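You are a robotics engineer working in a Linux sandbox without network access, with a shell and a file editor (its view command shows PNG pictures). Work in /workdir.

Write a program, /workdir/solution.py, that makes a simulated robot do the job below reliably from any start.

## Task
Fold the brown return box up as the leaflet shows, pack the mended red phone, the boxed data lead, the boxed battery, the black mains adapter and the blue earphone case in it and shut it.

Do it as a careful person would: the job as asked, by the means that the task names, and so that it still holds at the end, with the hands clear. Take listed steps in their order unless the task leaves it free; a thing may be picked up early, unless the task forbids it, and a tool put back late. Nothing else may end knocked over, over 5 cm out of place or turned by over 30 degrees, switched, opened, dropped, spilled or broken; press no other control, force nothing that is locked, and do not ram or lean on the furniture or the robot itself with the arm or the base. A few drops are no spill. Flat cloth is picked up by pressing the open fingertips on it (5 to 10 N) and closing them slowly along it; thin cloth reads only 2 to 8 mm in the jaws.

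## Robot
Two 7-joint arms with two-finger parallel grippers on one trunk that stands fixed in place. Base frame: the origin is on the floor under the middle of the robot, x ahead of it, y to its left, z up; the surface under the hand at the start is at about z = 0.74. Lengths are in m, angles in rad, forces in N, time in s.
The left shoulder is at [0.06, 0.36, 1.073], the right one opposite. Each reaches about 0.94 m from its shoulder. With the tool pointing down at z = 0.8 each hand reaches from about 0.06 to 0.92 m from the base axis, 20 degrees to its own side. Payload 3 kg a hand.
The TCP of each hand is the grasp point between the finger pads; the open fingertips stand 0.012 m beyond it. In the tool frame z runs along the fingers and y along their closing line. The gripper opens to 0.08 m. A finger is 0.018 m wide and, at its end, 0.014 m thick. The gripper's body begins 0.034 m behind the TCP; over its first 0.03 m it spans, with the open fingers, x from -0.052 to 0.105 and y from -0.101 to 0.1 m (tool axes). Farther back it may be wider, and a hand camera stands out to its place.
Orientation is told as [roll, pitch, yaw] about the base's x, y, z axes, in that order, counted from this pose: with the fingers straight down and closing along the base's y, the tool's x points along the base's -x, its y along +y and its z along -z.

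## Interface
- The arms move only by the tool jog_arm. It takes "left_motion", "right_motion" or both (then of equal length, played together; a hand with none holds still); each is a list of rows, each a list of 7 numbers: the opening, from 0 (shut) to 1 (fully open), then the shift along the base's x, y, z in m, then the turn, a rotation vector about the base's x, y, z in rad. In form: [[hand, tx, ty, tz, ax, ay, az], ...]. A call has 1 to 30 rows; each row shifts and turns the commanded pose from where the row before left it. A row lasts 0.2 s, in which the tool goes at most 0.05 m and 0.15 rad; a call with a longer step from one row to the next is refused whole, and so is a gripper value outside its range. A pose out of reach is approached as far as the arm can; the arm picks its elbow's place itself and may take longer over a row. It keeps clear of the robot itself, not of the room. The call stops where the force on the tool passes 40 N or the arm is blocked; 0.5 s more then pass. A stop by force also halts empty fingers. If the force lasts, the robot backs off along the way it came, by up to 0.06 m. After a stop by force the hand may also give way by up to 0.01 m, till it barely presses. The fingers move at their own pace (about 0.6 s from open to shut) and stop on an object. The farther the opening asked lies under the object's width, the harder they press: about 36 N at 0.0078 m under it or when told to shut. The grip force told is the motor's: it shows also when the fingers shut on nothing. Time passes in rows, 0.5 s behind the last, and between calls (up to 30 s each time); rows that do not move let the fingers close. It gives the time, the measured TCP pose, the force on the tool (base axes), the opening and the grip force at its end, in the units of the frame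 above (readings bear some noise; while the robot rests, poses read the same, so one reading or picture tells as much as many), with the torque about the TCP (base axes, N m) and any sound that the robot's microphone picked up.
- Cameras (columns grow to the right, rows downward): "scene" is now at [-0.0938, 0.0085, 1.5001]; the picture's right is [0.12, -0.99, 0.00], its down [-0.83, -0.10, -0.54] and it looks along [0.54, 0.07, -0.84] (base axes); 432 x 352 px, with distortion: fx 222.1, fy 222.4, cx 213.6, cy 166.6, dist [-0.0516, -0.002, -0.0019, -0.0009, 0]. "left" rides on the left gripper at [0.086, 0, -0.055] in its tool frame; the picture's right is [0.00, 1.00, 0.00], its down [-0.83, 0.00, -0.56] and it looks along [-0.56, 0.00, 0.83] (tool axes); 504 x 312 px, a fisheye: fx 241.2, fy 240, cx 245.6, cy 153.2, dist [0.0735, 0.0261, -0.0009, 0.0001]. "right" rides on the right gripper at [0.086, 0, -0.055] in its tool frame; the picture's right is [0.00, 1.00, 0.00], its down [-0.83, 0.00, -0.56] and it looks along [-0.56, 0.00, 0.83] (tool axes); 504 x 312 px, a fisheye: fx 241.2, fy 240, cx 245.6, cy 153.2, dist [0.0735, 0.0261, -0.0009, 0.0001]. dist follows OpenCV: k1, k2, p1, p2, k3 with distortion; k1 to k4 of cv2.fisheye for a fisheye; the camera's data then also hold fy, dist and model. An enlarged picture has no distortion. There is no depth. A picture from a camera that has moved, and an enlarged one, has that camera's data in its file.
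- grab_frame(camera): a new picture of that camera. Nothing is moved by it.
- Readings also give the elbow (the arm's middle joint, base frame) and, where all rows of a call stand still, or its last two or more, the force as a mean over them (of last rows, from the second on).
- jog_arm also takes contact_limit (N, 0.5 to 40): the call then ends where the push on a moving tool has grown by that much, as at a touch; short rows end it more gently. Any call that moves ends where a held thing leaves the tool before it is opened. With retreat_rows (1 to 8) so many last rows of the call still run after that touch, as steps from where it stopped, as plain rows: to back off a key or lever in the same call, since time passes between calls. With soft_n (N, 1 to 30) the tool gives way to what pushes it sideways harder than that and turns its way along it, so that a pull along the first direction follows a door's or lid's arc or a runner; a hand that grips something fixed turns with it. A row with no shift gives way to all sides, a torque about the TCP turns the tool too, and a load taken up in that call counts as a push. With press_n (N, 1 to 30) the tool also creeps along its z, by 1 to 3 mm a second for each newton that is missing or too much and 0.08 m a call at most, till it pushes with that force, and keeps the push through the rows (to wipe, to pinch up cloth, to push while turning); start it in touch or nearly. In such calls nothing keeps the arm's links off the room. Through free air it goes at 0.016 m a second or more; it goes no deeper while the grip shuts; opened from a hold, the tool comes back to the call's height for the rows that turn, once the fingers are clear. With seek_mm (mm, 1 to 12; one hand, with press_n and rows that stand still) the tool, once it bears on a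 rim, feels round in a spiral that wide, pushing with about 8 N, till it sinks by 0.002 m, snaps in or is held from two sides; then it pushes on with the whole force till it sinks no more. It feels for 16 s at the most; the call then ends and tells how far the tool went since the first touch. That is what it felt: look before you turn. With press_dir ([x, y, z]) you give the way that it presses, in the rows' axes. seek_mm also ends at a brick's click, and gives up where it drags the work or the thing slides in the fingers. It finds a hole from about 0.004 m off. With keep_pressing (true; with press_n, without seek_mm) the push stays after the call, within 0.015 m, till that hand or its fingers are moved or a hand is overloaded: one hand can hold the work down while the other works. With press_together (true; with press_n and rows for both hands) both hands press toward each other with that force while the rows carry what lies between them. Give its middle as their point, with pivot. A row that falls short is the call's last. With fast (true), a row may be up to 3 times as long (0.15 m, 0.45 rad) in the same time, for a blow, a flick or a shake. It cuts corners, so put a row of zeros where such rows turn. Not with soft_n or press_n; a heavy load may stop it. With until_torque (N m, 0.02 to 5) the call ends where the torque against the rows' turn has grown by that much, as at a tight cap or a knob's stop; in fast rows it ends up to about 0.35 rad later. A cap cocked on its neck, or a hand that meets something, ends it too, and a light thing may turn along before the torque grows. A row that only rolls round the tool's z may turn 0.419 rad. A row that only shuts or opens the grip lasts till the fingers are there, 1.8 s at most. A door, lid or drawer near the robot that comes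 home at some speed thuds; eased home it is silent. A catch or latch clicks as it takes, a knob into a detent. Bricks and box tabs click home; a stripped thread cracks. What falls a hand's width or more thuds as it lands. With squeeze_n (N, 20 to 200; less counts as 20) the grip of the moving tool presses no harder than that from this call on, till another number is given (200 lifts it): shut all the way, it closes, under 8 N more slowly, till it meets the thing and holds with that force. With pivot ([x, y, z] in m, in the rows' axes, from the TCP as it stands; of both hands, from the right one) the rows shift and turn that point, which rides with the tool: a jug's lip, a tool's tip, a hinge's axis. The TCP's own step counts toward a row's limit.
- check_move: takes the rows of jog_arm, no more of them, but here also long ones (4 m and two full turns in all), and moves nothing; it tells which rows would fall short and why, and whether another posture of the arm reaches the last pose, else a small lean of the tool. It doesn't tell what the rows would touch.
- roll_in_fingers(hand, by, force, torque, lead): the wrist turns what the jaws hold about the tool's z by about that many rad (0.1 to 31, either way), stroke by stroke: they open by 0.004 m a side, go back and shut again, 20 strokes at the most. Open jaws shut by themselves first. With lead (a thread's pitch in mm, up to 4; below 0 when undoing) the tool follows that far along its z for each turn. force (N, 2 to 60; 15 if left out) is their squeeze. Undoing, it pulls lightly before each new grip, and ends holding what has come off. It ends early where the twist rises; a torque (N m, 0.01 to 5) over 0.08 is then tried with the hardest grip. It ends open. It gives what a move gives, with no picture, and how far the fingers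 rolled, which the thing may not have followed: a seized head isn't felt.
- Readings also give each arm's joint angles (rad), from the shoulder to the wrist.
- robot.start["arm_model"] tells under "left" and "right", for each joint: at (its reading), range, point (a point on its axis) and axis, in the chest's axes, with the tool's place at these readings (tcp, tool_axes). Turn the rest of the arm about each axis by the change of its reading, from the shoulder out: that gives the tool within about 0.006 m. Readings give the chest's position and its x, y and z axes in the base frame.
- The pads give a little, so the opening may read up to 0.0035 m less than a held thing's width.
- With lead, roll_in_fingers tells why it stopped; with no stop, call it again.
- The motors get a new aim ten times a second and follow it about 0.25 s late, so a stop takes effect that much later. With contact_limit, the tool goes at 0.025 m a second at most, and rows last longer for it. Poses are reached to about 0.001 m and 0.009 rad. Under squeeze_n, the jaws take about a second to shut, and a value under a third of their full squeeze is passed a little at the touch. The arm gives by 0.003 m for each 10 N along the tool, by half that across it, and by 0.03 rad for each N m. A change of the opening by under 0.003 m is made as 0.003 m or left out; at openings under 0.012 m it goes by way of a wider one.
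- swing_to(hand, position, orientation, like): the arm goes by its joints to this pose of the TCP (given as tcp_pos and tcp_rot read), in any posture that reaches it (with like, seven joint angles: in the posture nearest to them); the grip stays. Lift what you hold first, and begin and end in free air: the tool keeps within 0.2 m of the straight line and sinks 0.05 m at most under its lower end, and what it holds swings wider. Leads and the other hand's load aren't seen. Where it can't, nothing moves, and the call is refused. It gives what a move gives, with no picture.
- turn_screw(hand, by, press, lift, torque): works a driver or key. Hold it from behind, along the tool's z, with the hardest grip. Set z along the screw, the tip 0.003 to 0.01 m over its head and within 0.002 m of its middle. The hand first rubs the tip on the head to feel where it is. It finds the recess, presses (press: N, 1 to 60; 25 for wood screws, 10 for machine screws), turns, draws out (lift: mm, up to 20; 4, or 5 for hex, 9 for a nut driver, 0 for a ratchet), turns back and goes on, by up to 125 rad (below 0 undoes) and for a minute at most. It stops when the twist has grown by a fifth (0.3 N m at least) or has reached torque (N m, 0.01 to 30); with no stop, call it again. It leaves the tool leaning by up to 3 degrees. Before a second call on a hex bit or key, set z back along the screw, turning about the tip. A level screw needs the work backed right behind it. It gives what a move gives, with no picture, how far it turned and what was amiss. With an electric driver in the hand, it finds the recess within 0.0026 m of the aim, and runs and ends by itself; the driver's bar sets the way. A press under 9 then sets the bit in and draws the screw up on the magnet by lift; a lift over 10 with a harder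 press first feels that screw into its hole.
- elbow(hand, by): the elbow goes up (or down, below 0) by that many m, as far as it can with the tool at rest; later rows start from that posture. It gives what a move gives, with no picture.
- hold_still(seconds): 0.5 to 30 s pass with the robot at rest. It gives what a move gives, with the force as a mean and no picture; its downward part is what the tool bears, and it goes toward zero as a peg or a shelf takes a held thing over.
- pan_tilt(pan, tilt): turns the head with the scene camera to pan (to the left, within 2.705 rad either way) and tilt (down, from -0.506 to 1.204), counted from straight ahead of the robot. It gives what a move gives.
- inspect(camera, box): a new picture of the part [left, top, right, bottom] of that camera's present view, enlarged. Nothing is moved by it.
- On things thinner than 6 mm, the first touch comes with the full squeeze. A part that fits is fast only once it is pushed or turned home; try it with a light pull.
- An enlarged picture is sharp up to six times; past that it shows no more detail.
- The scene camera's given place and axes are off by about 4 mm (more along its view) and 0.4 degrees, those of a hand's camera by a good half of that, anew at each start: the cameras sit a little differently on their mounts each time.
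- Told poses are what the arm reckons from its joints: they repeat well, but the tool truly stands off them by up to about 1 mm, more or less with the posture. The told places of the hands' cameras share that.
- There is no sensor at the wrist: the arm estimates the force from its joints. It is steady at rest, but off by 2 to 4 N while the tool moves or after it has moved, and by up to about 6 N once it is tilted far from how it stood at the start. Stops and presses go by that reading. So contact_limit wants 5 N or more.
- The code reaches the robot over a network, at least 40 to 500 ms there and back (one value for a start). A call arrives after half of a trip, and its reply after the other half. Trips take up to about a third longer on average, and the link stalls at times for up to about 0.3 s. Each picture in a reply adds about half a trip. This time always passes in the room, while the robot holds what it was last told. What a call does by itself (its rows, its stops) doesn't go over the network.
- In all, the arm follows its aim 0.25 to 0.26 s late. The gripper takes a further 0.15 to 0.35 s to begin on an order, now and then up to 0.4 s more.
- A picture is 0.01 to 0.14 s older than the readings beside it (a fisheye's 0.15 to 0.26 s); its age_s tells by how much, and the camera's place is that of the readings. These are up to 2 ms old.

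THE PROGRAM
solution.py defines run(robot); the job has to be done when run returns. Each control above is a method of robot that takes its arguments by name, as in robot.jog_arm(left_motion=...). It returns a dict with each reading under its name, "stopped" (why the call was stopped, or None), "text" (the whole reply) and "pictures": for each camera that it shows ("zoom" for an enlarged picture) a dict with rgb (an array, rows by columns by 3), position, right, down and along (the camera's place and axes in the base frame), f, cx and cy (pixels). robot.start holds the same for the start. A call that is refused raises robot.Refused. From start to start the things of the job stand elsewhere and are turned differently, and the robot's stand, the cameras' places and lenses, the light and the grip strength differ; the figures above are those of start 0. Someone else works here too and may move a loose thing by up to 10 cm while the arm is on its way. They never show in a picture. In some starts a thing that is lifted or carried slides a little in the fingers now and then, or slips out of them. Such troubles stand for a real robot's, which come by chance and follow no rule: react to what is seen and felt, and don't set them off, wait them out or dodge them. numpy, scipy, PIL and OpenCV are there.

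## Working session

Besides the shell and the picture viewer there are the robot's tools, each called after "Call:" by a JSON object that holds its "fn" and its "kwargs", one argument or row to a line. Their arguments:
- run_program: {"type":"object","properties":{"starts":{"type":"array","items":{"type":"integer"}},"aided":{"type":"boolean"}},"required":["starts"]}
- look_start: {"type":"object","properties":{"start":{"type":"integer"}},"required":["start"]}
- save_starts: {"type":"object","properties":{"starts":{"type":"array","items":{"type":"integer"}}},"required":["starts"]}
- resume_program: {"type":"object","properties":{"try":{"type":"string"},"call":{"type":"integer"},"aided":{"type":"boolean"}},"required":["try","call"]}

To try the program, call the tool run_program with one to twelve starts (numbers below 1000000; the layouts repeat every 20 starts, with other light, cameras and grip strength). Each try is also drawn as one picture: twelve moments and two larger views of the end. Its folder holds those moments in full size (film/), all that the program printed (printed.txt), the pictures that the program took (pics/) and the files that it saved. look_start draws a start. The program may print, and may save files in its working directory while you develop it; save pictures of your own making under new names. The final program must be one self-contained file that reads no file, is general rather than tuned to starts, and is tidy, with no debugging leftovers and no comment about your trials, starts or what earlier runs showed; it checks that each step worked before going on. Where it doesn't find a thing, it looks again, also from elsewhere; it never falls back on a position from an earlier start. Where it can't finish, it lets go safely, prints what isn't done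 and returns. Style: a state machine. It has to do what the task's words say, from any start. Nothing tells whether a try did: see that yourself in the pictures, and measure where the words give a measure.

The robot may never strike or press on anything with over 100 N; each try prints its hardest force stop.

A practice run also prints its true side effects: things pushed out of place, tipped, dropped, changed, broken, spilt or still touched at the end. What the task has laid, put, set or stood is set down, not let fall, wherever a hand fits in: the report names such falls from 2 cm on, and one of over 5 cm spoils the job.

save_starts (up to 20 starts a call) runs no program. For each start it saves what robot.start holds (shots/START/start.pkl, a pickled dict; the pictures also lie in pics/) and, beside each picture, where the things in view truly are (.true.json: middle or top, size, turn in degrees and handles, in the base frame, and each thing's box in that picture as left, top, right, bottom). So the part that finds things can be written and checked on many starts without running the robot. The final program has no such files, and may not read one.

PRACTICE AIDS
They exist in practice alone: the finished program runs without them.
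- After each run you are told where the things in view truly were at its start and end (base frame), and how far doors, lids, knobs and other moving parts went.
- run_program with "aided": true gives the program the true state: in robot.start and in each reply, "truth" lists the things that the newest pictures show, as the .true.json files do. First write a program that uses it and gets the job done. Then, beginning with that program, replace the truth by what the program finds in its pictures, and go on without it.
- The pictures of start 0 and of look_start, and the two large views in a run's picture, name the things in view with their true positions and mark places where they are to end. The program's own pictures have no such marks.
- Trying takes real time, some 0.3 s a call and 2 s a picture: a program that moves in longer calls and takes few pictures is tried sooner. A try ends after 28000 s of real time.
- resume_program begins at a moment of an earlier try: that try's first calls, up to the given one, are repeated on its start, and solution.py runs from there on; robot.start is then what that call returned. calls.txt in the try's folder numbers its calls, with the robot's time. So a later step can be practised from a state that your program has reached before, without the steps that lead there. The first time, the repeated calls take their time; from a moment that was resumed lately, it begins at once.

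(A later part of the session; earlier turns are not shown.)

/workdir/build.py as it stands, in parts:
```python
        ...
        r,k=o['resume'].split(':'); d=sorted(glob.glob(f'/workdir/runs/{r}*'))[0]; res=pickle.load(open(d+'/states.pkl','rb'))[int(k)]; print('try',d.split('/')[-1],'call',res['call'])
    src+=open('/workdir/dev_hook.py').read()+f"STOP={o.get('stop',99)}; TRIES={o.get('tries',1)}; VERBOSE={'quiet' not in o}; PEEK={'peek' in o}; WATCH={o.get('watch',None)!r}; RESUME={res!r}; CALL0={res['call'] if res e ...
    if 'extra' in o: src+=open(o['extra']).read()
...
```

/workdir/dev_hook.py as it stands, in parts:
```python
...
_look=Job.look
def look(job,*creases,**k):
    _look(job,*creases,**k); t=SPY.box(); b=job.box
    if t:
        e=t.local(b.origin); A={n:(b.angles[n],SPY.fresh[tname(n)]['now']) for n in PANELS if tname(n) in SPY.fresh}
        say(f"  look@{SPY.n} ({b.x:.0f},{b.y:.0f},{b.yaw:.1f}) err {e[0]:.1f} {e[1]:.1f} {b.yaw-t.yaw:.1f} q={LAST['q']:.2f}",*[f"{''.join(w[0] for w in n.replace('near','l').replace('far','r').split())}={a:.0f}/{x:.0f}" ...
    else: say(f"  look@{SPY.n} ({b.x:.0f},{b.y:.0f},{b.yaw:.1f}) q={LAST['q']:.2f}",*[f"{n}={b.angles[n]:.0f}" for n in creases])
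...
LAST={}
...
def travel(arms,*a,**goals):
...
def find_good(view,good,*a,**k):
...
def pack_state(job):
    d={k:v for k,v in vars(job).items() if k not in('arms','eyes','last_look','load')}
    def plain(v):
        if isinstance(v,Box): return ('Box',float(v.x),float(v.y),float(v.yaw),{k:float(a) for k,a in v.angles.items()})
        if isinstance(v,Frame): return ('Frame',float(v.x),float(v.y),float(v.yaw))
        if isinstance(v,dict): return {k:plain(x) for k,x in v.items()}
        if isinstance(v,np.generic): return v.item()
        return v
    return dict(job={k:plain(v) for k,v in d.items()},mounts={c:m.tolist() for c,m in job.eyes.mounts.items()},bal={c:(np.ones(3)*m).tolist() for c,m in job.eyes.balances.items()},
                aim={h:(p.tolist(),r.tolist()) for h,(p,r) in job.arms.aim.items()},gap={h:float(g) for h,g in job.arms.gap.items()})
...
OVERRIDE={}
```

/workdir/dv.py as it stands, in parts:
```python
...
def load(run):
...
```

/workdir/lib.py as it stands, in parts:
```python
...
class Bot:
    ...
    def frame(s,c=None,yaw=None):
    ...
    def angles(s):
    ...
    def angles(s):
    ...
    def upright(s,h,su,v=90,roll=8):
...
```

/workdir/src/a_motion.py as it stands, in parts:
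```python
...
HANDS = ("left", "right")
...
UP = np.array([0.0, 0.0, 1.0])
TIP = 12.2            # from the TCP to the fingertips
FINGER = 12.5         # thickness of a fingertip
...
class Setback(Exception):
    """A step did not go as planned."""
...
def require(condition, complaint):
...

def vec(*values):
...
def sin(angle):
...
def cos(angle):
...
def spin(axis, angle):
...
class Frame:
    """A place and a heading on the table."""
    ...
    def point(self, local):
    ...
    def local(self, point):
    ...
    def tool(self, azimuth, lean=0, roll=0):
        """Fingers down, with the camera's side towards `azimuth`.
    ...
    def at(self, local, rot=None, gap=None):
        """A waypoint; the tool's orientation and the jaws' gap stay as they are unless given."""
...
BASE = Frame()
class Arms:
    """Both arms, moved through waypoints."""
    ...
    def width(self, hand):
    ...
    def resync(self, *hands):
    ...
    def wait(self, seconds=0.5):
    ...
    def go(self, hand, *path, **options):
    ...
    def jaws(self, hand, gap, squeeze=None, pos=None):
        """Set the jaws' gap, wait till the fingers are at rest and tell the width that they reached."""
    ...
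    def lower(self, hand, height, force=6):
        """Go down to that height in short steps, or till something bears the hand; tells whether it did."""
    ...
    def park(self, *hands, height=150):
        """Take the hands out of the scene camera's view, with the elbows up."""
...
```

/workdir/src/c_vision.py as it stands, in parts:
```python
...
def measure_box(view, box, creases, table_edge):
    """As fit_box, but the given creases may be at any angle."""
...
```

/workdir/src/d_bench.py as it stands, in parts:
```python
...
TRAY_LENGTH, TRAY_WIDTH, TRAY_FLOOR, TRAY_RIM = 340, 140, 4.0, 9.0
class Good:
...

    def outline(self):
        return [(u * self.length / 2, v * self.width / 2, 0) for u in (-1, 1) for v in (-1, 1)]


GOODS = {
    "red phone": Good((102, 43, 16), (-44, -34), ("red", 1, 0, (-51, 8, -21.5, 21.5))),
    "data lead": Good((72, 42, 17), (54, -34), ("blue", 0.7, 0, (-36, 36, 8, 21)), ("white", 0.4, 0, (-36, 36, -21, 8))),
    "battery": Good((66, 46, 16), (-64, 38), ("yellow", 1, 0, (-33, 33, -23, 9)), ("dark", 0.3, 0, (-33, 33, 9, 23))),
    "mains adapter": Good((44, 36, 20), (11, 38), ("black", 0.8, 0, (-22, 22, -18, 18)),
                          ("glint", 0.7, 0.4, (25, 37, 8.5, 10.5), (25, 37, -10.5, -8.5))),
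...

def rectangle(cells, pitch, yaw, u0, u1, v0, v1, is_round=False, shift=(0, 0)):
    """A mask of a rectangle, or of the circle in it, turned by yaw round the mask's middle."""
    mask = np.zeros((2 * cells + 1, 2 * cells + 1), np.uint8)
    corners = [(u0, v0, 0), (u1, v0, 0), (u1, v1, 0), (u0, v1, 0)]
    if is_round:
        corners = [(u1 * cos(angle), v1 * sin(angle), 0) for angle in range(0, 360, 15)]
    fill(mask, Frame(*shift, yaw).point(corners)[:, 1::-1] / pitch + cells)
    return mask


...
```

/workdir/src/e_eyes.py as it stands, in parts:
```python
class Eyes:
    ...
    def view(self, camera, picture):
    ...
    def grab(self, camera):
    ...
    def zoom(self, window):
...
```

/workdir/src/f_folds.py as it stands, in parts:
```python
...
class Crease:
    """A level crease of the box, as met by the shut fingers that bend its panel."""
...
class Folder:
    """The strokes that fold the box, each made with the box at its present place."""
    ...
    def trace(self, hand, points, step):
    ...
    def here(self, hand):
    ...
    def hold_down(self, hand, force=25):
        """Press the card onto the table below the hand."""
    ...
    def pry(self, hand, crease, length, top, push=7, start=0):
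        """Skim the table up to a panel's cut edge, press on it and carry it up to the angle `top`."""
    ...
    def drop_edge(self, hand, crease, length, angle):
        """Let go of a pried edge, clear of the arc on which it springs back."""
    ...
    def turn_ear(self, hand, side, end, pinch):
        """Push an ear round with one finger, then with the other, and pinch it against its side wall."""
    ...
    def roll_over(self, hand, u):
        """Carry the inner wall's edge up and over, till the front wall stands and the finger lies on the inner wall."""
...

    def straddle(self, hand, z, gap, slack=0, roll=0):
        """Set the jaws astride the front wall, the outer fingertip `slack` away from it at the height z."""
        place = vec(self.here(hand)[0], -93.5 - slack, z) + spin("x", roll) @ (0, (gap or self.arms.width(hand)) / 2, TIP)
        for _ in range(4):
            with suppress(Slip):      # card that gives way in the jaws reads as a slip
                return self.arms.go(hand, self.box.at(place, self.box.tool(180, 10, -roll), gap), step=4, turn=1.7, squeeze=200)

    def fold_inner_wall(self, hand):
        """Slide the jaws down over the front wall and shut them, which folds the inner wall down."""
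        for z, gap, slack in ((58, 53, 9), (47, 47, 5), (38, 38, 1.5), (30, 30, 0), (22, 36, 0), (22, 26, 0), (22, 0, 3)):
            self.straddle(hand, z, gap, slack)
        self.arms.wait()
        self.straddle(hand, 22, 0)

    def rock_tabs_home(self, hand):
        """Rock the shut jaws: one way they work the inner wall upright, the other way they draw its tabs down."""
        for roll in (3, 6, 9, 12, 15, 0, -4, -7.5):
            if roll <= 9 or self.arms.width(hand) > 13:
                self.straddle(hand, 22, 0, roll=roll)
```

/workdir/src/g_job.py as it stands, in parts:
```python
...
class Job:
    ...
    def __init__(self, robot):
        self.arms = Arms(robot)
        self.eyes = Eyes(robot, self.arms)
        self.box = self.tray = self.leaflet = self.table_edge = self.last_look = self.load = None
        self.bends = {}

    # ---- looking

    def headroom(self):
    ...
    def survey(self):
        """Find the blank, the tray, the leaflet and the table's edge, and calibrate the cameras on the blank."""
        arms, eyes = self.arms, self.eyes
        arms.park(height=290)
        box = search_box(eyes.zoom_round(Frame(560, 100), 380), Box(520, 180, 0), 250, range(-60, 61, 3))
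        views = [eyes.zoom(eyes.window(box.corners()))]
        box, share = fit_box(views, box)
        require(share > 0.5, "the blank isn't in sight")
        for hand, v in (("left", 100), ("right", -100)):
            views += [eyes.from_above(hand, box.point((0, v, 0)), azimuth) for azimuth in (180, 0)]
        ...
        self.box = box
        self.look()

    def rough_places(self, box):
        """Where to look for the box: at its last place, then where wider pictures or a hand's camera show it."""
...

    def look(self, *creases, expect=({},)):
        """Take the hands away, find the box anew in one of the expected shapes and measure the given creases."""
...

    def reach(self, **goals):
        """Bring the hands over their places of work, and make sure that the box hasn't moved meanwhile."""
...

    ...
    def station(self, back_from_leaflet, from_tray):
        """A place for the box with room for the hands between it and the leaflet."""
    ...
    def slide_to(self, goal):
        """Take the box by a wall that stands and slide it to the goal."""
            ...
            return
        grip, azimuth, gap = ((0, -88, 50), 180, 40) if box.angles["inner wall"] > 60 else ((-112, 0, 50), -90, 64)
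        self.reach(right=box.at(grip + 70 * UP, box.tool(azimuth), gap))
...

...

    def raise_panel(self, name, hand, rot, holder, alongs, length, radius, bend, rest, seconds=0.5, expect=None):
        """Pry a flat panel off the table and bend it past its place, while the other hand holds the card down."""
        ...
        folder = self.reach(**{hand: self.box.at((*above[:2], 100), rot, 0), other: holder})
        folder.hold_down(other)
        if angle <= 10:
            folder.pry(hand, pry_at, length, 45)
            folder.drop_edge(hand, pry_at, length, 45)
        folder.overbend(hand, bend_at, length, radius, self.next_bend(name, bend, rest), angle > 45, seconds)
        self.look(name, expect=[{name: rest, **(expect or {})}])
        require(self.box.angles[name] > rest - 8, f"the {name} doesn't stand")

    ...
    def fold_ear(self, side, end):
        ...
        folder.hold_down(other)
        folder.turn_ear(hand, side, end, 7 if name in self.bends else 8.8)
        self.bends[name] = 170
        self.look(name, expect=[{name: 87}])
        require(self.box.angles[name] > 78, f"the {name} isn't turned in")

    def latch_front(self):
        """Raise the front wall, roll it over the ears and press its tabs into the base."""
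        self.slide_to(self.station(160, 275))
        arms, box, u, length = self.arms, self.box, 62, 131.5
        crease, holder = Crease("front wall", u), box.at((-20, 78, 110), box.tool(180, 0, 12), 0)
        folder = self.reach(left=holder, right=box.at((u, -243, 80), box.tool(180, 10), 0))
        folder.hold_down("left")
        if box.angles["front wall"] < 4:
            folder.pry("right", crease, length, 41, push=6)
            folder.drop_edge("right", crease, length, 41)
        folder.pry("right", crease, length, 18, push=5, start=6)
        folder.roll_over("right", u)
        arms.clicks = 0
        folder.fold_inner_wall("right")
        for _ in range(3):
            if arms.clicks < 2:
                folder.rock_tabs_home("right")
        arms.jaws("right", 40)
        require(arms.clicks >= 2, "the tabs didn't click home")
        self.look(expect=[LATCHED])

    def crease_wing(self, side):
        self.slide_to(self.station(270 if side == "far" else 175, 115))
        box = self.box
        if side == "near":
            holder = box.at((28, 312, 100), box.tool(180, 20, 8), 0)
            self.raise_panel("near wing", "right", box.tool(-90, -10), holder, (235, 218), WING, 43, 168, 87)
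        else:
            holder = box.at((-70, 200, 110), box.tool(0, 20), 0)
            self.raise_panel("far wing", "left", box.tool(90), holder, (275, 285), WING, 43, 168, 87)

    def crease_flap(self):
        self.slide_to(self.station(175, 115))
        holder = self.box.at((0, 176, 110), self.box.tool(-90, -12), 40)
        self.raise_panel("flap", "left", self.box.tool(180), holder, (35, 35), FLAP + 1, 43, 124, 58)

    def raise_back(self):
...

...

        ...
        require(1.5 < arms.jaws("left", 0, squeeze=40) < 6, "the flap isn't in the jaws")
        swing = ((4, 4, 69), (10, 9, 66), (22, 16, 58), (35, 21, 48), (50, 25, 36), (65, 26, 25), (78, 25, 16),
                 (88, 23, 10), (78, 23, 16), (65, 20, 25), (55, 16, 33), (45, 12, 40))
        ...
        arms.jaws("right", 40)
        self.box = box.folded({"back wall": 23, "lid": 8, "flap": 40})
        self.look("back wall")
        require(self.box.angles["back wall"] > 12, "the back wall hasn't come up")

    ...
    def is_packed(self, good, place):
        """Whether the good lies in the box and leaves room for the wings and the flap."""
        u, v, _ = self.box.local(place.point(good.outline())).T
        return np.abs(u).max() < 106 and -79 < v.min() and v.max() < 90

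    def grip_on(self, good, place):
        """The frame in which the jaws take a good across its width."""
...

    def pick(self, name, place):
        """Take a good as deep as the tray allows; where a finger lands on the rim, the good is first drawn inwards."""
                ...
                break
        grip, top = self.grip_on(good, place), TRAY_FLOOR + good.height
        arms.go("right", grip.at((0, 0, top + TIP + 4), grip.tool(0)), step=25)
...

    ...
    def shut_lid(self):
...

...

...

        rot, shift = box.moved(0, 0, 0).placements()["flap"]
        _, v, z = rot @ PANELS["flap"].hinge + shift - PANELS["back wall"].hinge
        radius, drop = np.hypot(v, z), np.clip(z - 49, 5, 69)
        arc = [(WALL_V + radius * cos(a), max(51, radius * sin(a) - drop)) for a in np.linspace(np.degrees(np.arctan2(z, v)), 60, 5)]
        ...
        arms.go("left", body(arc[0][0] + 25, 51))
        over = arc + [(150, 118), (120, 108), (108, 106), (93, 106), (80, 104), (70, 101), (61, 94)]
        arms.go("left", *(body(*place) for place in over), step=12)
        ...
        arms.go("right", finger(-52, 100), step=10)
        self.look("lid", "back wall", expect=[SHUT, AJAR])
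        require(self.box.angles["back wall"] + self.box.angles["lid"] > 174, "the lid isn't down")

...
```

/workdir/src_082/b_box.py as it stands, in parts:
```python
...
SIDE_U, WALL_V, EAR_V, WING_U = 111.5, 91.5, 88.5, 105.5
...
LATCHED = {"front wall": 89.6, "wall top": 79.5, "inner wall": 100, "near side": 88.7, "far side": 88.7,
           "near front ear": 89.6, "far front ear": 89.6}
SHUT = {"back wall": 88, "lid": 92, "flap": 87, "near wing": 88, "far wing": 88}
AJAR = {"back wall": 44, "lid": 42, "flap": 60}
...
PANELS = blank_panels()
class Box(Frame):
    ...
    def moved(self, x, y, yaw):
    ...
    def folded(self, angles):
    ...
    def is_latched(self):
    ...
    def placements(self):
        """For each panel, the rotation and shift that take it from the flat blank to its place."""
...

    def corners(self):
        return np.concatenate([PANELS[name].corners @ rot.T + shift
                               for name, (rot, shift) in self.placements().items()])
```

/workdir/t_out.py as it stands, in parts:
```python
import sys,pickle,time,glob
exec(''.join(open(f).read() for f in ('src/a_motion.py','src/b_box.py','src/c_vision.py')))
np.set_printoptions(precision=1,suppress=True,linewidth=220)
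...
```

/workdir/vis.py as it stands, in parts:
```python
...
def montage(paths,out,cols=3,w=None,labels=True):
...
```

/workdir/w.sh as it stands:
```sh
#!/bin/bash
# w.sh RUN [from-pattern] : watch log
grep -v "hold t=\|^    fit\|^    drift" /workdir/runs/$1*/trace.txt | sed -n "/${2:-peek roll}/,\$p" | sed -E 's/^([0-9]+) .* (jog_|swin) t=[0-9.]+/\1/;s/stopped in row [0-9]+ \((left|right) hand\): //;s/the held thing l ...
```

```bash
cd /workdir; ./py <<'E'
L=load('089_start13'); ks=[k for k in L if k>440]
print([(k,L[k].view.camera,L[k].tag) for k in ks])
ims=[L[k].view.picture['rgb'] for k in ks if L[k].view.camera=='right'][:4]
montage(ims,'v/m.png',2)
E
```

```text
[(452, 'right', 'pack the data lead'), (455, 'scene', 'pack the battery'), (459, 'right', 'pack the battery'), (466, 'scene', 'pack the battery'), (468, 'scene', 'pack the battery'), (472, 'right', 'pack the battery'), (479, 'scene', 'pack the battery'), (481, 'scene', 'pack the battery'), (485, 'right', 'pack the battery'), (492, 'scene', 'pack the battery'), (494, 'scene', 'pack the battery'), (498, 'right', 'pack the battery'), (502, 'scene', 'pack the battery')]
```

View /workdir/v/m.png

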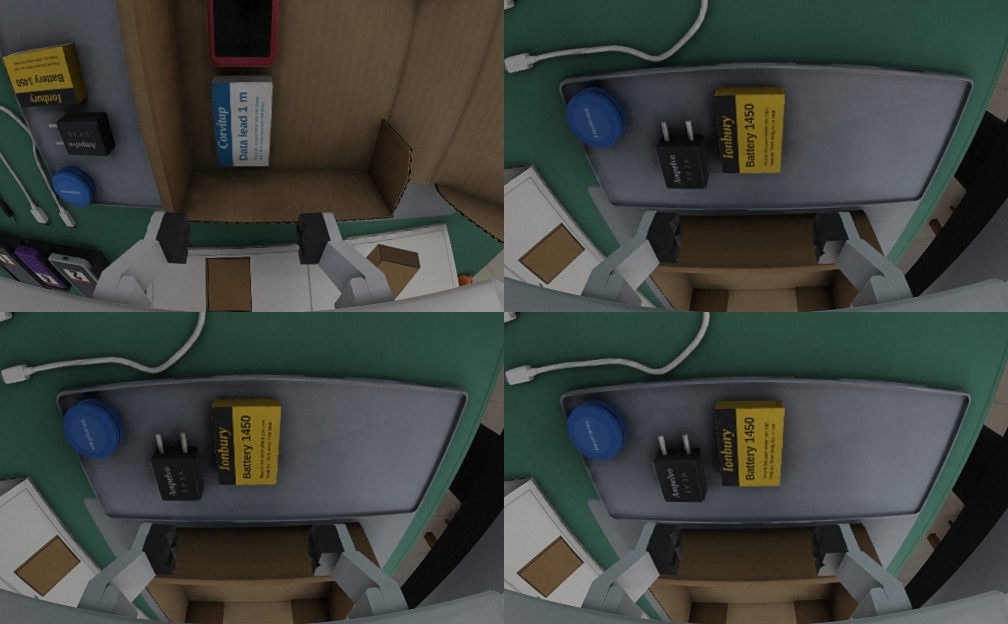

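```bash
cd /workdir; cp -r src src_089; grep "hold t=" runs/089_start{11,0,13}/trace.txt | grep "roll the" | cut -c1-170; python3 - <<'E'
p='src/b_box.py'; s=open(p).read()
s=s.replace('''SHUT = {''','''UNLATCHED = [{"front wall": wall, "wall top": top, "inner wall": inner}
             for wall, top, inner in ((0, 0, 0), (15, 20, 3), (40, 35, 5), (58, 52, 42), (58, 42, 68))]
OPEN = {"back wall": 23, "lid": 8, "flap": 40}
SHUT = {''')
s=s.replace('''    def corners(self):
        return np.concatenate([PANELS[name].corners @ rot.T + shift
                               for name, (rot, shift) in self.placements().items()])''','''    def corners(self):
        return np.concatenate([PANELS[name].corners @ rot.T + shift
                               for name, (rot, shift) in self.placements().items()])

    def place_of(self, name, point):
        """Where a point of a panel of the flat blank has gone, in the box's frame."""
        rot, shift = self.placements()[name]
        return self.local(rot @ point + shift)''')
open(p,'w').write(s)

p='src/f_folds.py'; s=open(p).read()
i=s.index('    def straddle'); j=s.index('    def rock_tabs_home')
s=s[:i]+'''    def straddle(self, hand, z, gap, slack=0, roll=0):
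        """Set the jaws astride the front wall, the outer fingertip `slack` away from it at the height z."""
        arms = self.arms
        place = vec(self.here(hand)[0], -93.5 - slack, z) + spin("x", roll) @ (0, (gap or arms.width(hand)) / 2, TIP)
        for _ in range(4):
            try:
                return arms.go(hand, self.box.at(place, self.box.tool(180, 10, -roll), gap), step=4, turn=1.7, squeeze=200)
            except Slip:      # card that gives way in the jaws reads as a slip
                pass

    def come_astride(self, hand):
        for z, gap, slack in ((58, 53, 9), (47, 47, 5)):
            self.straddle(hand, z, gap, slack)

    def catch_wall(self, hand):
        """Come astride a rolled front wall that has sprung back: the outer finger goes low and sets it upright."""
        for z, gap, slack, roll in ((42, 80, 40, 25), (42, 80, 2, 25), (46, 60, 2, 25), (46, 50, 3, 0)):
            self.straddle(hand, z, gap, slack, roll)

    def fold_inner_wall(self, hand):
        """Slide the jaws down over the front wall and shut them, which folds the inner wall down."""
        for z, gap, slack in ((38, 38, 1.5), (30, 30, 0), (22, 36, 0), (22, 26, 0), (22, 0, 3)):
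            self.straddle(hand, z, gap, slack)
        self.arms.wait()
        self.straddle(hand, 22, 0)

'''+s[j:]
s=s.replace('''            try:
                return arms.go(hand, self.box.at(place, self.box.tool(180, 10, -roll), gap), step=4, turn=1.7, squeeze=200)
            except Slip:      # card that gives way in the jaws reads as a slip
                pass
''','''            with suppress(Slip):      # card that gives way in the jaws reads as a slip
                return arms.go(hand, self.box.at(place, self.box.tool(180, 10, -roll), gap), step=4, turn=1.7, squeeze=200)
''')
open(p,'w').write(s)

p='src/g_job.py'; s=open(p).read()
s=s.replace('''        self.bends = {}
''','''        self.bends = {}
        self.expect()
''',1)
old=s[s.index('    def look(self, *creases'):s.index('    def reach(self')]
new='''    def expect(self, *creases, shapes=({},)):
        """Note which creases are about to move, and which shapes the box may have at the next look."""
        self.creases, self.shapes = creases, shapes

    def look(self):
        """Take the hands away, find the box anew and measure the creases that have moved."""
        self.arms.park(height=self.headroom())
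        for place in self.rough_places(self.box.folded(self.shapes[0])):
            shapes = [self.box.folded(angles).moved(place.x, place.y, place.yaw) for angles in self.shapes]
            window = self.eyes.window(np.concatenate([shape.corners() for shape in shapes]))
            view = self.eyes.zoom(window)
            box, share = max((measure_box(view, shape, self.creases, self.table_edge) for shape in shapes), key=lambda fit: fit[1])
            if share > 0.65:
                self.box, self.last_look = box, (window, view)
                return self.expect()
        raise Setback("the box isn't to be found")

'''
s=s.replace(old,new)
s=s.replace('if box.angles["inner wall"] > 60 else','if box.is_latched() else')
s=s.replace('rest, seconds=0.5, expect=None):','rest, seconds=0.5, along_with=None):')
s=s.replace('''        folder.hold_down(other)
        if angle <= 10:''','''        folder.hold_down(other)
        self.expect(name, shapes=[{name: rest, **(along_with or {})}])
        if angle <= 10:''')
s=s.replace('''        self.look(name, expect=[{name: rest, **(expect or {})}])''','''        self.look()''')
s=s.replace('''        folder.turn_ear(hand''','''        self.expect(name, shapes=[{name: 87}])
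        folder.turn_ear(hand''')
s=s.replace('''        self.look(name, expect=[{name: 87}])''','''        self.look()''')
old=s[s.index('    def latch_front'):s.index('    def crease_wing')]
new='''    def latch_front(self):
        """Raise the front wall, roll it over the ears and press its tabs into the base."""
        if self.box.is_latched() and self.arms.clicks >= 2:
            return
        self.slide_to(self.station(160, 275))
        arms, box, u, length = self.arms, self.box, 62, 131.5
        rolled = sum(box.angles[name] for name in UNLATCHED[0]) > 130
        edge_height = box.place_of("inner wall", (0, -WALL_V - length, 0))[2]
        start = box.at((u, -110, 150), box.tool(180, 10, -25), 80) if rolled else box.at((u, -243, 100), box.tool(180, 10), 0)
        folder = self.reach(left=box.at((-20, 78, 110), box.tool(180, 0, 12), 0), right=start)
        folder.hold_down("left", 20)
        self.expect(shapes=[LATCHED] + UNLATCHED)
        arms.clicks *= box.is_latched()
        if rolled:
            folder.catch_wall("right")
        else:
            crease = Crease("front wall", u)
            folder.trace("right", [(u, -243, 30)], 20)
            if edge_height < 8:
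                folder.pry("right", crease, length, 41, push=6)
                folder.drop_edge("right", crease, length, 41)
            if edge_height < 25:
                folder.pry("right", crease, length, 18, push=5, start=6)
            folder.roll_over("right", u)
            folder.come_astride("right")
        folder.fold_inner_wall("right")
        for _ in range(3):
            if arms.clicks < 2:
                folder.rock_tabs_home("right")
        arms.jaws("right", 40)
        require(arms.clicks >= 2, "the tabs didn't click home")
        self.expect(shapes=[LATCHED])
        self.look()

'''
s=s.replace(old,new)
s=s.replace('''        swing = ((4, 4, 69)''','''        self.expect("back wall", shapes=[OPEN])
        swing = ((4, 4, 69)''')
s=s.replace('''        self.box = box.folded({"back wall": 23, "lid": 8, "flap": 40})
        self.look("back wall")
''','''        self.box = box.folded(OPEN)
        self.look()
''')
s=s.replace('''        over = arc + [''','''        self.expect("lid", "back wall", shapes=[SHUT, AJAR])
        over = arc + [''')
s=s.replace('''        self.look("lid", "back wall", expect=[SHUT, AJAR])''','''        self.look()''')
s=s.replace('''        rot, shift = box.moved(0, 0, 0).placements()["flap"]
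        _, v, z = rot @ PANELS["flap"].hinge + shift - PANELS["back wall"].hinge
''','''        _, v, z = box.place_of("flap", PANELS["flap"].hinge) - PANELS["back wall"].hinge
''')
old=s[s.index('    def pick(self'):s.index('        grip, top = self.grip_on')]
new='''    def hover_over(self, name, place):
        """Bring the open right hand over a good; tells its frame, and points that the goods around it cover."""
        good = GOODS[name]
        for _ in range(3):
            grip = self.grip_on(good, place)
            self.arms.travel(130, right=grip.at((0, 0, 110), grip.tool(0), good.width + 16))
            view = self.eyes.grab("right")
            place = find_good(view, good, grip, 110)
            require(place, f"the {name} isn't under the hand")
            if np.linalg.norm(place.origin - grip.origin) < 15:
                break
        others = [(other, find_good(view, other, place, 100)) for other in GOODS.values() if other is not good]
        return place, np.array([point for other, at in others if at for point in at.point(other.footprint())]).reshape(-1, 3)

    def draw_clear(self, good, grip, neighbours):
        """Slide a hemmed-in good, with the fingertips on its top, to the nearest spot where the jaws have room."""
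        arms = self.arms
        bounds = np.r_[neighbours, self.tray.point(grid(TRAY_LENGTH, TRAY_WIDTH, hollow=True))]

        def margin(shift):
            return room(grip, good.length, good.width, bounds - shift)

        shifts = [distance * vec(cos(a), sin(a), 0) for distance in range(8, 81, 4) for a in range(0, 360, 15)]
        shift = next((shift for shift in shifts if jaw_room(good, grip, neighbours - shift) > 8
                      and all(margin(shift * k / 5) >= min(6, margin(0)) for k in range(1, 6))), None)
        require(shift is not None, "there is no room for the jaws")
        arms.go("right", grip.at((0, 0, TRAY_FLOOR + good.height + TIP + 4), grip.tool(0), 8), step=25)
        require(arms.lower("right", good.height + TIP - 4, force=4), "the fingers have met nothing")
        arms.go("right", BASE.at(arms.aim["right"][0] + shift), step=4)
        arms.go("right", BASE.at(arms.aim["right"][0] + 20 * UP), step=10)
        return Frame(*(grip.origin + shift)[:2], grip.yaw)

    def pick(self, name, place):
        """Take a good as deep as the tray allows; where a finger lands on the rim, the good is first drawn inwards."""
        arms, good = self.arms, GOODS[name]
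        place, neighbours = self.hover_over(name, place)
        if jaw_room(good, self.grip_on(good, place), neighbours) < 3:
            place, _ = self.hover_over(name, self.draw_clear(good, self.grip_on(good, place), neighbours))
'''
s=s.replace(old,new)
s=s.replace("place.point(good.outline())","place.point(good.footprint())")
open(p,'w').write(s)

p='src/d_bench.py'; s=open(p).read()
s=s.replace('''    def outline(self):
        return [(u * self.length / 2, v * self.width / 2, 0) for u in (-1, 1) for v in (-1, 1)]
''','''    def footprint(self):
        points = grid(self.length, self.width)
        return points[np.linalg.norm(points, axis=1) <= self.width / 2] if self.is_round else points
''')
s=s.replace('''def rectangle(''','''def grid(length, width, hollow=False):
    """Points all over a rectangle, or along its border."""
    u, v = np.meshgrid(*(np.linspace(-1, 1, 2 * int(side / 6) + 1) for side in (length, width)))
    keep = np.maximum(np.abs(u), np.abs(v)) >= hollow
    return np.c_[u[keep] * length / 2, v[keep] * width / 2, np.zeros(keep.sum())]


def room(frame, length, width, points):
    """How far the points keep out of a rectangle round the frame's origin."""
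    return (np.abs(frame.local(points))[:, :2] - (length / 2, width / 2)).max(1).min(initial=np.inf)


def jaw_room(good, grip, points):
    return room(grip, 18, good.width + 16 + 2 * FINGER, points)


def rectangle(''',1)
open(p,'w').write(s)

p='dev_hook.py'; s=open(p).read()
s=s.replace('''def look(job,*creases,**k):
    _look(job,*creases,**k);''','''def look(job):
    creases=job.creases if len(job.shapes)<4 else tuple(UNLATCHED[0]); _look(job);''')
s=s.replace("not in('arms','eyes','last_look','load')","not in('arms','eyes','last_look','load','creases','shapes')")
open(p,'w').write(s)
E
./py <<'E'
for r,n in (('089_start11',257),('089_start11',282),('086_start2',None)):
    L=load(r)
    if n is None or n not in L: n=[k for k in L if L[k].tag.startswith('roll') and k>(n or 262)][0]
    s=L[n]; print(r,n,{k[17:]:s.T[k]['now'] for k in s.fresh if 'wall' in k})
    b=[x.box for x in L.values() if x.tag.startswith('roll')][0]
    for a in [LATCHED]+UNLATCHED:
        f,q=measure_box(s.view,b.folded(a),(),350); print('  ',round(q,2),[round(f.angles[k]) for k in UNLATCHED[0]],np.round([f.x,f.y,f.yaw],1))
E
```

```text
runs/089_start11/trace.txt:313 roll the front hold t=649.1 l[-92.1 400.3 270. ] F[-2.3 -0.6 0.2] w0.0 r[-112.6 0.5 50.6] F[-0.2 -0.4 0.8] w2.8
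runs/089_start0/trace.txt:250 roll the front hold t=539.9 l[-18. 78.2 15.5] F[-0.8 0.5 21.1] w0.0 r[ 62. -82.5 35.3] F[-3.9 -1.4 2.4] w18.5
runs/089_start13/trace.txt:249 roll the front hold t=602.8 l[-19. 79.4 15.7] F[ 1.6 0.8 20.3] w0.0 r[ 61.7 -82.7 35.7] F[-4.3 -1.6 3.5] w19.7
089_start11 257 {}
   0.7 [90, 80, 100] [519.  156.9   0.6]
   0.7 [0, 0, 0] [518.5 156.9   0.5]
   0.7 [15, 20, 3] [518.6 156.9   0.5]
   0.92 [48, 37, 6] [518.4 157.1   0.4]
   0.97 [52, 52, 43] [518.1 156.5   0.4]
   0.97 [51, 39, 66] [518.4 156.5   0.5]
089_start11 282 {}
   0.69 [90, 80, 100] [518.8 159.    0.8]
   0.7 [0, 0, 0] [518.4 159.    0.7]
   0.7 [15, 20, 3] [518.5 159.    0.7]
   0.92 [48, 37, 6] [518.3 159.2   0.7]
   0.97 [52, 53, 43] [517.9 158.6   0.6]
   0.97 [51, 40, 66] [518.3 158.6   0.7]
086_start2 274 {'back wall': -0.0}
   0.72 [90, 80, 100] [517.4 241.8   0. ]
   0.7 [0, 0, 0] [516.6 241.8  -0.1]
   0.7 [15, 20, 3] [516.6 241.8  -0.1]
   0.92 [50, 37, 5] [516.3 242.3  -0.2]
   0.91 [54, 53, 43] [516.1 241.4  -0.2]
   0.96 [53, 42, 68] [516.2 241.4  -0.2]
```

```bash
cd /workdir; python3 - <<'E'
p='src/b_box.py'; s=open(p).read()
s=s.replace('((0, 0, 0), (15, 20, 3),','((0, 0, 0), (5, 0, 0), (15, 20, 3),')
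open(p,'w').write(s)
p='src/g_job.py'; s=open(p).read()
s=s.replace('''        arms.clicks *= box.is_latched()
''','''        if not box.is_latched():
            arms.clicks = 0
''')
open(p,'w').write(s)
E
cat > x1.py <<'E'
def again(job,robot):
    job.arms.resync(*HANDS); job.arms.gap={h:job.arms.width(h) for h in HANDS}; LAST['armed']=True
    job.expect(shapes=[LATCHED]+UNLATCHED); job.look(); job.latch_front()
OVERRIDE[7]=again
E
./build.py dev tries=1 stop=8 resume=089_start11:7 extra=x1.py watch=roll
```

```text
try 089_start11 call 202
```

Call:
{"fn": "resume_program", "kwargs": {
  "try": "089_start11",
  "call": 257,
  "aided": true
}}

```text
start 11: the program ran to its end; ended at 627 s after 56 calls; force stops 1, the hardest at 40 N; side effects: none; picture: runs/090_start11/film.png
truly, at the start (base frame, m): brown return box middle [0.518, 0.129, 0.741], turned 5.0 degrees; mended red phone middle [0.426, -0.193, 0.752], turned -90.0 degrees; brown return box inside top [0.518, 0.13, 0.743], turned 5.0 degrees; boxed data lead middle [0.501, -0.175, 0.752], turned -90.0 degrees; boxed battery middle [0.575, -0.213, 0.752], turned -90.0 degrees; black mains adapter middle [0.646, -0.169, 0.754], turned -90.0 degrees; blue earphone case middle [0.696, -0.231, 0.753], turned -90.0 degrees; grey goods tray middle [0.558, -0.193, 0.744], turned -90.0 degrees; white charging lead middle [0.667, -0.31, 0.742]; brown return box right side middle [0.66, 0.14, 0.741], turned to 0.0 degrees (shut 90.0, open 0.0); brown return box inner wall middle [0.533, -0.06, 0.741], turned to -0.0 degrees (shut 90.0, open 0.0); brown return box right front ear middle [0.669, 0.023, 0.741], turned to -0.0 degrees (shut 90.0, open 0.0); brown return box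 right back ear middle [0.65, 0.257, 0.741], turned to 0.0 degrees (shut 90.0, open 0.0); black charging lead middle [0.667, -0.434, 0.742]; brown return box wall top middle [0.531, -0.027, 0.741], turned to -0.0 degrees (shut 90.0, open 0.0); brown return box front wall middle [0.528, 0.007, 0.741], turned to -0.0 degrees (shut 90.0, open 0.0)
truly, at the end (base frame, m): brown return box middle [0.518, 0.157, 0.741], turned 0.0 degrees; mended red phone middle [0.426, -0.193, 0.752], turned -90.0 degrees; brown return box inside top [0.518, 0.158, 0.743], turned 0.0 degrees; boxed data lead middle [0.501, -0.175, 0.752], turned -90.0 degrees; boxed battery middle [0.575, -0.213, 0.752], turned -90.0 degrees; black mains adapter middle [0.646, -0.169, 0.754], turned -90.0 degrees; blue earphone case middle [0.696, -0.231, 0.753], turned -90.0 degrees; brown return box lid flap middle [0.516, 0.508, 0.741], turned to 0.0 degrees (shut 90.0, open 0.0); brown return box left lid wing middle [0.386, 0.399, 0.742], turned to 0.0 degrees (shut 90.0, open 0.0); brown return box lid middle [0.517, 0.396, 0.742], turned to -0.0 degrees (shut 90.0, open 0.0); black charging lead middle [0.667, -0.434, 0.742]; white charging lead middle [0.668, -0.558, 0.742]; white charging lead middle [0.667, -0.31, 0.742]; grey goods tray middle [0.558, -0.193, 0.744], turned -90.0 degrees; brown return box right lid wing middle [0.648, 0.401, 0.742], turned to 0.1 degrees (shut 90.0, open 0.0); brown return box left back ear middle [0.435, 0.243, 0.773], turned to 92.4 degrees (shut 90.0, open 0.0)
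truly, parts that move: brown return box right side turns from 90 (shut) to 0 (open) degrees: 0 at the start, 0 to 146.8 on the way, 88.8 at the end; brown return box inner wall turns from 90 (shut) to 0 (open) degrees: -0 at the start, -0.9 to 110.5 on the way, 99.3 at the end; brown return box right front ear turns from 90 (shut) to 0 (open) degrees: -0 at the start, -27.9 to 172 on the way, 89.6 at the end; brown return box right back ear turns from 90 (shut) to 0 (open) degrees: 0 at the start, -27.9 to 172 on the way, 93 at the end; brown return box wall top turns from 90 (shut) to 0 (open) degrees: -0 at the start, -1.3 to 97 on the way, 79.9 at the end; brown return box front wall turns from 90 (shut) to 0 (open) degrees: -0 at the start, -0 to 90.4 on the way, 89.6 at the end; brown return box lid flap turns from 90 (shut) to 0 (open) degrees: 0 at the start, 0 to 0 on the way, 0 at the end; brown return box left lid wing turns from 90 (shut) to 0 (open) degrees: 0 at the start, 0 to 0 on the way, 0 at the end
7 roll the front wall over @202
  look@207 (519,157,0.5) err 0.6 -0.4 0.1 q=0.97
  look@258 (519,157,0.6) err 1.2 -0.2 0.3 q=0.98
end state 8/19 calls 258 clock 626.3 real 83
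```

```bash
cd /workdir; ./w.sh 090 "look@" | cut -c1-150
```

```text
  look@207 (519,157,0.5) err 0.6 -0.4 0.1 q=0.97
208 l[-20.6 78.3 140.] F[-1.9 1.2 0.7] w0.0 r[61.4 -109.1 149.4] F[-0.3 -0.4 -0.9] w80.1 | fw=50.7 iw=44.9 ls=88.4 rfe=88.6 rs=88.3 wt=53.7 box -0.6 0
210 l[-20.4 77.8 110.3] F[-2.7 -0.9 1.9] w0.0 r[62.9 -110.5 149.9] F[-0.7 0. 0.1] w80.1 | fw=50.7 iw=44.9 ls=88.4 rfe=88.6 rs=88.3 wt=53.7 box -0.6 0.
213 l[-20. 78.2 22.5] F[-0.8 1.5 1.] w0.0 | fw=50.7 iw=44.9 ls=88.4 rfe=88.6 rs=88.3 wt=53.7 box -0.6 0.4 0.2
215 l[-19.5 78.4 17.] F[-4.8 -0.4 8.8] w0.0 | fw=50.7 iw=44.9 ls=88.4 rfe=88.6 rs=88.3 wt=53.7 box -0.6 0.4 -0.5
217 l[-19.5 78.4 16.2] F[-5. 1.1 15.3] w0.0 | fw=50.7 iw=44.9 ls=88.4 rfe=88.6 rs=88.3 wt=53.7 box -0.6 0.4 -0.5
219 l[-19.5 78.4 15.9] F[-3.7 1.2 18.3] w0.0 | fw=50.7 iw=44.9 ls=88.4 rfe=88.6 rs=88.3 wt=53.7 box -0.6 0.4 -0.5
221 r[62.1 -102.5 70.7] F[-0.6 -0.3 -0.6] w80.1 | fw=50.7 iw=44.9 ls=88.4 rfe=88.6 rs=88.3 wt=53.7 box -0.6 0.4 -0.5
223 r[63.1 -64.7 70.9] F[-1. -3.1 0.7] w80.1 | fw=86.2 iw=44.9 ls=88.4 rfe=89.3 rs=88.3 wt=53.6 box -0.6 0.4 -0.5
225 r[62.4 -73.8 69.9] F[0.2 -1.3 -1.2] w60.5 | fw=85.1 iw=44.9 ls=88.4 rfe=90.1 rs=88.3 wt=53.6 box -0.6 0.4 -0.5
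227 r[62.6 -72.1 58.8] F[0.4 -0.4 0.9] w50.8 | fw=85.8 iw=54.6 ls=88.4 rfe=90.1 rs=88.3 wt=66.7 box -0.6 0.4 -0.5
229 r[62.3 -76.3 50.7] F[-0.1 -0.3 1.9] w37.8 | fw=87.6 iw=61.1 ls=88.4 rfe=89.6 rs=88.3 wt=75.4 box -0.6 0.4 -0.5
231 r[63.5 -78.6 43.8] F[0.6 -1. 3.4] w28.7 | fw=89.9 iw=68.4 ls=88.7 rfe=90.9 rs=88.7 wt=82.0 box -0.6 0.4 -0.5
233 r[63.2 -75.4 35.3] F[0.7 -2.2 2.8] w36.0 | fw=89.0 iw=67.1 ls=88.6 rfe=89.5 rs=88.6 wt=81.4 box -0.6 0.4 -0.5
235 r[62.8 -80.4 34.4] F[1.6 -0.5 0.8] w26.9 | fw=88.7 iw=74.0 ls=88.8 rfe=89.5 rs=88.8 wt=84.5 box -0.6 0.4 -0.5
237 r[62.2 -83.3 35.2] F[-3.3 -3.4 2.6] w18.5 | fw=90.4 iw=87.4 ls=88.7 rfe=90.1 rs=88.8 wt=79.4 box -0.6 0.4 -0.5
240 r[62.6 -83.8 35.5] F[-0.1 0. 2.2] w17.5 | fw=90.1 iw=90.5 ls=88.6 rfe=90.0 rs=88.7 wt=77.6 box 0.4 0.4 0.2
242 r[62.7 -86.5 35.2] F[-0.8 -1.8 3.] w12.9 | fw=89.5 iw=101.6 ls=88.4 rfe=89.6 rs=88.5 wt=72.0 box 0.4 0.4 0.2
244 r[62.7 -88. 35.3] F[-1.1 3.4 6.5] w10.1 | fw=89.9 iw=109.9 ls=88.4 rfe=89.6 rs=88.5 wt=70.2 box 0.4 0.4 0.2
246 r[62.4 -88.5 35.1] F[3.6 7.3 -1.1] w11.2 | fw=89.9 iw=109.9 ls=88.4 rfe=89.6 rs=88.5 wt=70.2 box -0.6 0.4 -0.5
248 r[62.1 -88.7 34.6] F[-2.8 -0.5 3.8] w9.5 heard: click, click | fw=89.7 iw=100.2 ls=88.7 rfe=89.6 rs=88.7 wt=80.1 box -0.6 0.4 -0.5
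250 r[62.2 -88.4 34.4] F[-0.7 -2.5 2.5] w9.8 | fw=90.4 iw=100.2 ls=88.8 rfe=90.0 rs=88.8 wt=80.2 box -0.6 0.4 -0.5
252 r[62.4 -88.2 34.9] F[-0.1 -4.2 3.3] w10.5 | fw=90.4 iw=100.1 ls=88.8 rfe=90.0 rs=88.8 wt=80.2 box 0.4 0.4 0.2
254 r[62.2 -87.9 35.4] F[1. 0.6 -0.1] w40.3 | fw=89.6 iw=99.3 ls=88.8 rfe=89.6 rs=88.8 wt=79.9 box 0.4 0.4 0.2
256 l[-95.7 404.8 270.2] F[-0.3 -0.8 0.5] w0.0 r[-73.2 -595.6 269.7] F[-0.2 1.3 -0.2] w40.3 | l=-0.0 lf=0.0 llw=0.0 rlw=0.1 box -0.6 0.4 -0.1
  look@258 (519,157,0.6) err 1.2 -0.2 0.3 q=0.98
```

```bash
cd /workdir; sed -i 's/((42, 80, 40, 25), (42, 80, 2, 25),/((36, 80, 50, 25), (40, 80, 2, 25),/' src/f_folds.py
cat > x1.py <<'E'
_go=Arms.go; CNT={'try':0,'n':None}
_ro=Folder.roll_over; _de=Folder.drop_edge
def de(f,*a):
    _de(f,*a); CNT['try']+=1
    if CNT['try']==1: raise Setback('test abort after drop')
def ro(f,hand,u):
    CNT['r']=CNT.get('r',0)+1; CNT['n']=CNT['r'] if CNT['r']<3 else None; _ro(f,hand,u)
def go(arms,*a,**k):
    _go(arms,*a,**k)
    if CNT['n']:
        CNT['n']-=1
        if CNT['n']==0:
            CNT['n']=None; p=arms.aim['right'][0]; _go(arms,'right',BASE.at(p+vec(0,-25,25)),BASE.at(p+vec(0,-110,0)),step=45); raise Setback('test abort in roll')
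Arms.go=go; Folder.roll_over=ro; Folder.drop_edge=de
E
./build.py dev tries=5 stop=8 resume=089_start11:7 extra=x1.py peek
```

```text
try 089_start11 call 202
```

Call:
{"fn": "resume_program", "kwargs": {
  "try": "089_start11",
  "call": 202,
  "aided": true
}}

```text
start 11: the program ran to its end; ended at 656 s after 111 calls; force stops 0; side effects: none; picture: runs/091_start11/film.png
truly, at the start (base frame, m): brown return box middle [0.518, 0.129, 0.741], turned 5.0 degrees; mended red phone middle [0.426, -0.193, 0.752], turned -90.0 degrees; brown return box inside top [0.518, 0.13, 0.743], turned 5.0 degrees; boxed data lead middle [0.501, -0.175, 0.752], turned -90.0 degrees; boxed battery middle [0.575, -0.213, 0.752], turned -90.0 degrees; black mains adapter middle [0.646, -0.169, 0.754], turned -90.0 degrees; blue earphone case middle [0.696, -0.231, 0.753], turned -90.0 degrees; grey goods tray middle [0.558, -0.193, 0.744], turned -90.0 degrees; white charging lead middle [0.667, -0.31, 0.742]; brown return box right side middle [0.66, 0.14, 0.741], turned to 0.0 degrees (shut 90.0, open 0.0); brown return box inner wall middle [0.533, -0.06, 0.741], turned to -0.0 degrees (shut 90.0, open 0.0); brown return box right front ear middle [0.669, 0.023, 0.741], turned to -0.0 degrees (shut 90.0, open 0.0); brown return box right back ear middle [0.65, 0.257, 0.741], turned to 0.0 degrees (shut 90.0, open 0.0); black charging lead middle [0.667, -0.434, 0.742]; brown return box wall top middle [0.531, -0.027, 0.741], turned to -0.0 degrees (shut 90.0, open 0.0); brown return box front wall middle [0.528, 0.007, 0.741], turned to -0.0 degrees (shut 90.0, open 0.0)
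truly, at the end (base frame, m): brown return box middle [0.516, 0.155, 0.742], turned 0.0 degrees; mended red phone middle [0.426, -0.193, 0.752], turned -90.0 degrees; brown return box inside top [0.516, 0.157, 0.743], turned 0.0 degrees; boxed data lead middle [0.501, -0.175, 0.752], turned -90.0 degrees; boxed battery middle [0.575, -0.213, 0.752], turned -90.0 degrees; black mains adapter middle [0.646, -0.169, 0.754], turned -90.0 degrees; blue earphone case middle [0.696, -0.231, 0.753], turned -90.0 degrees; brown return box lid flap middle [0.516, 0.507, 0.741], turned to 0.0 degrees (shut 90.0, open 0.0); brown return box left lid wing middle [0.385, 0.398, 0.742], turned to 0.0 degrees (shut 90.0, open 0.0); brown return box lid middle [0.516, 0.395, 0.741], turned to -0.0 degrees (shut 90.0, open 0.0); black charging lead middle [0.667, -0.434, 0.742]; white charging lead middle [0.668, -0.558, 0.742]; white charging lead middle [0.667, -0.31, 0.742]; grey goods tray middle [0.558, -0.193, 0.744], turned -90.0 degrees; brown return box right lid wing middle [0.647, 0.398, 0.742], turned to 0.1 degrees (shut 90.0, open 0.0); brown return box left back ear middle [0.433, 0.242, 0.773], turned to 92.6 degrees (shut 90.0, open 0.0)
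truly, parts that move: brown return box right side turns from 90 (shut) to 0 (open) degrees: 0 at the start, 0 to 146.8 on the way, 89.4 at the end; brown return box inner wall turns from 90 (shut) to 0 (open) degrees: -0 at the start, -0.8 to 109.1 on the way, 98.3 at the end; brown return box right front ear turns from 90 (shut) to 0 (open) degrees: -0 at the start, -27.9 to 172 on the way, 89.6 at the end; brown return box right back ear turns from 90 (shut) to 0 (open) degrees: 0 at the start, -27.9 to 172 on the way, 93.3 at the end; brown return box wall top turns from 90 (shut) to 0 (open) degrees: -0 at the start, -1.2 to 98.1 on the way, 81 at the end; brown return box front wall turns from 90 (shut) to 0 (open) degrees: -0 at the start, -0 to 90.5 on the way, 89.6 at the end; brown return box lid flap turns from 90 (shut) to 0 (open) degrees: 0 at the start, 0 to 0 on the way, 0 at the end; brown return box left lid wing turns from 90 (shut) to 0 (open) degrees: 0 at the start, 0 to 0 on the way, 0 at the end
  look@206 (515,154,0.1) err 0.8 -0.3 0.2 q=0.98
7 roll the front wall over @206
!! 7 roll the front wall over @230: test abort after drop
  look@235 (515,154,0.1) err 0.5 0.2 0.1 q=0.78
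!! 7 roll the front wall over @259: test abort in roll
  look@263 (516,155,0.1) err 0.5 -0.1 0.1 q=0.77
!! 7 roll the front wall over @274: test abort in roll
  look@279 (516,155,0.2) err -0.1 -0.0 0.0 q=0.77
  look@313 (516,155,0.2) err 0.4 0.1 0.2 q=0.98
end state 8/19 calls 313 clock 655.5 real 178
```

```bash
cd /workdir; grep "peek\|click\|look@\|!!" runs/091_start11/trace.txt | cut -c1-150; ./build.py dev tries=2 stop=16 resume=089_start13:14
```

```text
  look@206 (515,154,0.1) err 0.8 -0.3 0.2 q=0.98
!! 7 roll the front wall over @230: test abort after drop
  look@235 (515,154,0.1) err 0.5 0.2 0.1 q=0.78
!! 7 roll the front wall over @259: test abort in roll
  look@263 (516,155,0.1) err 0.5 -0.1 0.1 q=0.77
!! 7 roll the front wall over @274: test abort in roll
  look@279 (516,155,0.2) err -0.1 -0.0 0.0 q=0.77
  peek roll_over fw=90.5 iw=9.1 ls=88.3 rfe=93.0 rs=88.1 wt=67.1 box 0.1 0.0 -0.2
  peek fold_inner_wall fw=89.1 iw=71.4 ls=89.4 rfe=89.6 rs=89.8 wt=91.6 box -0.9 0.0 -0.8
308 roll the front jog_ t=647.3 r[ 62.9 -88.3 34.8] F[ 0.5 -2.8 2.4] w9.5 heard: click, click
  look@313 (516,155,0.2) err 0.4 0.1 0.2 q=0.98
try 089_start13 call 452
```

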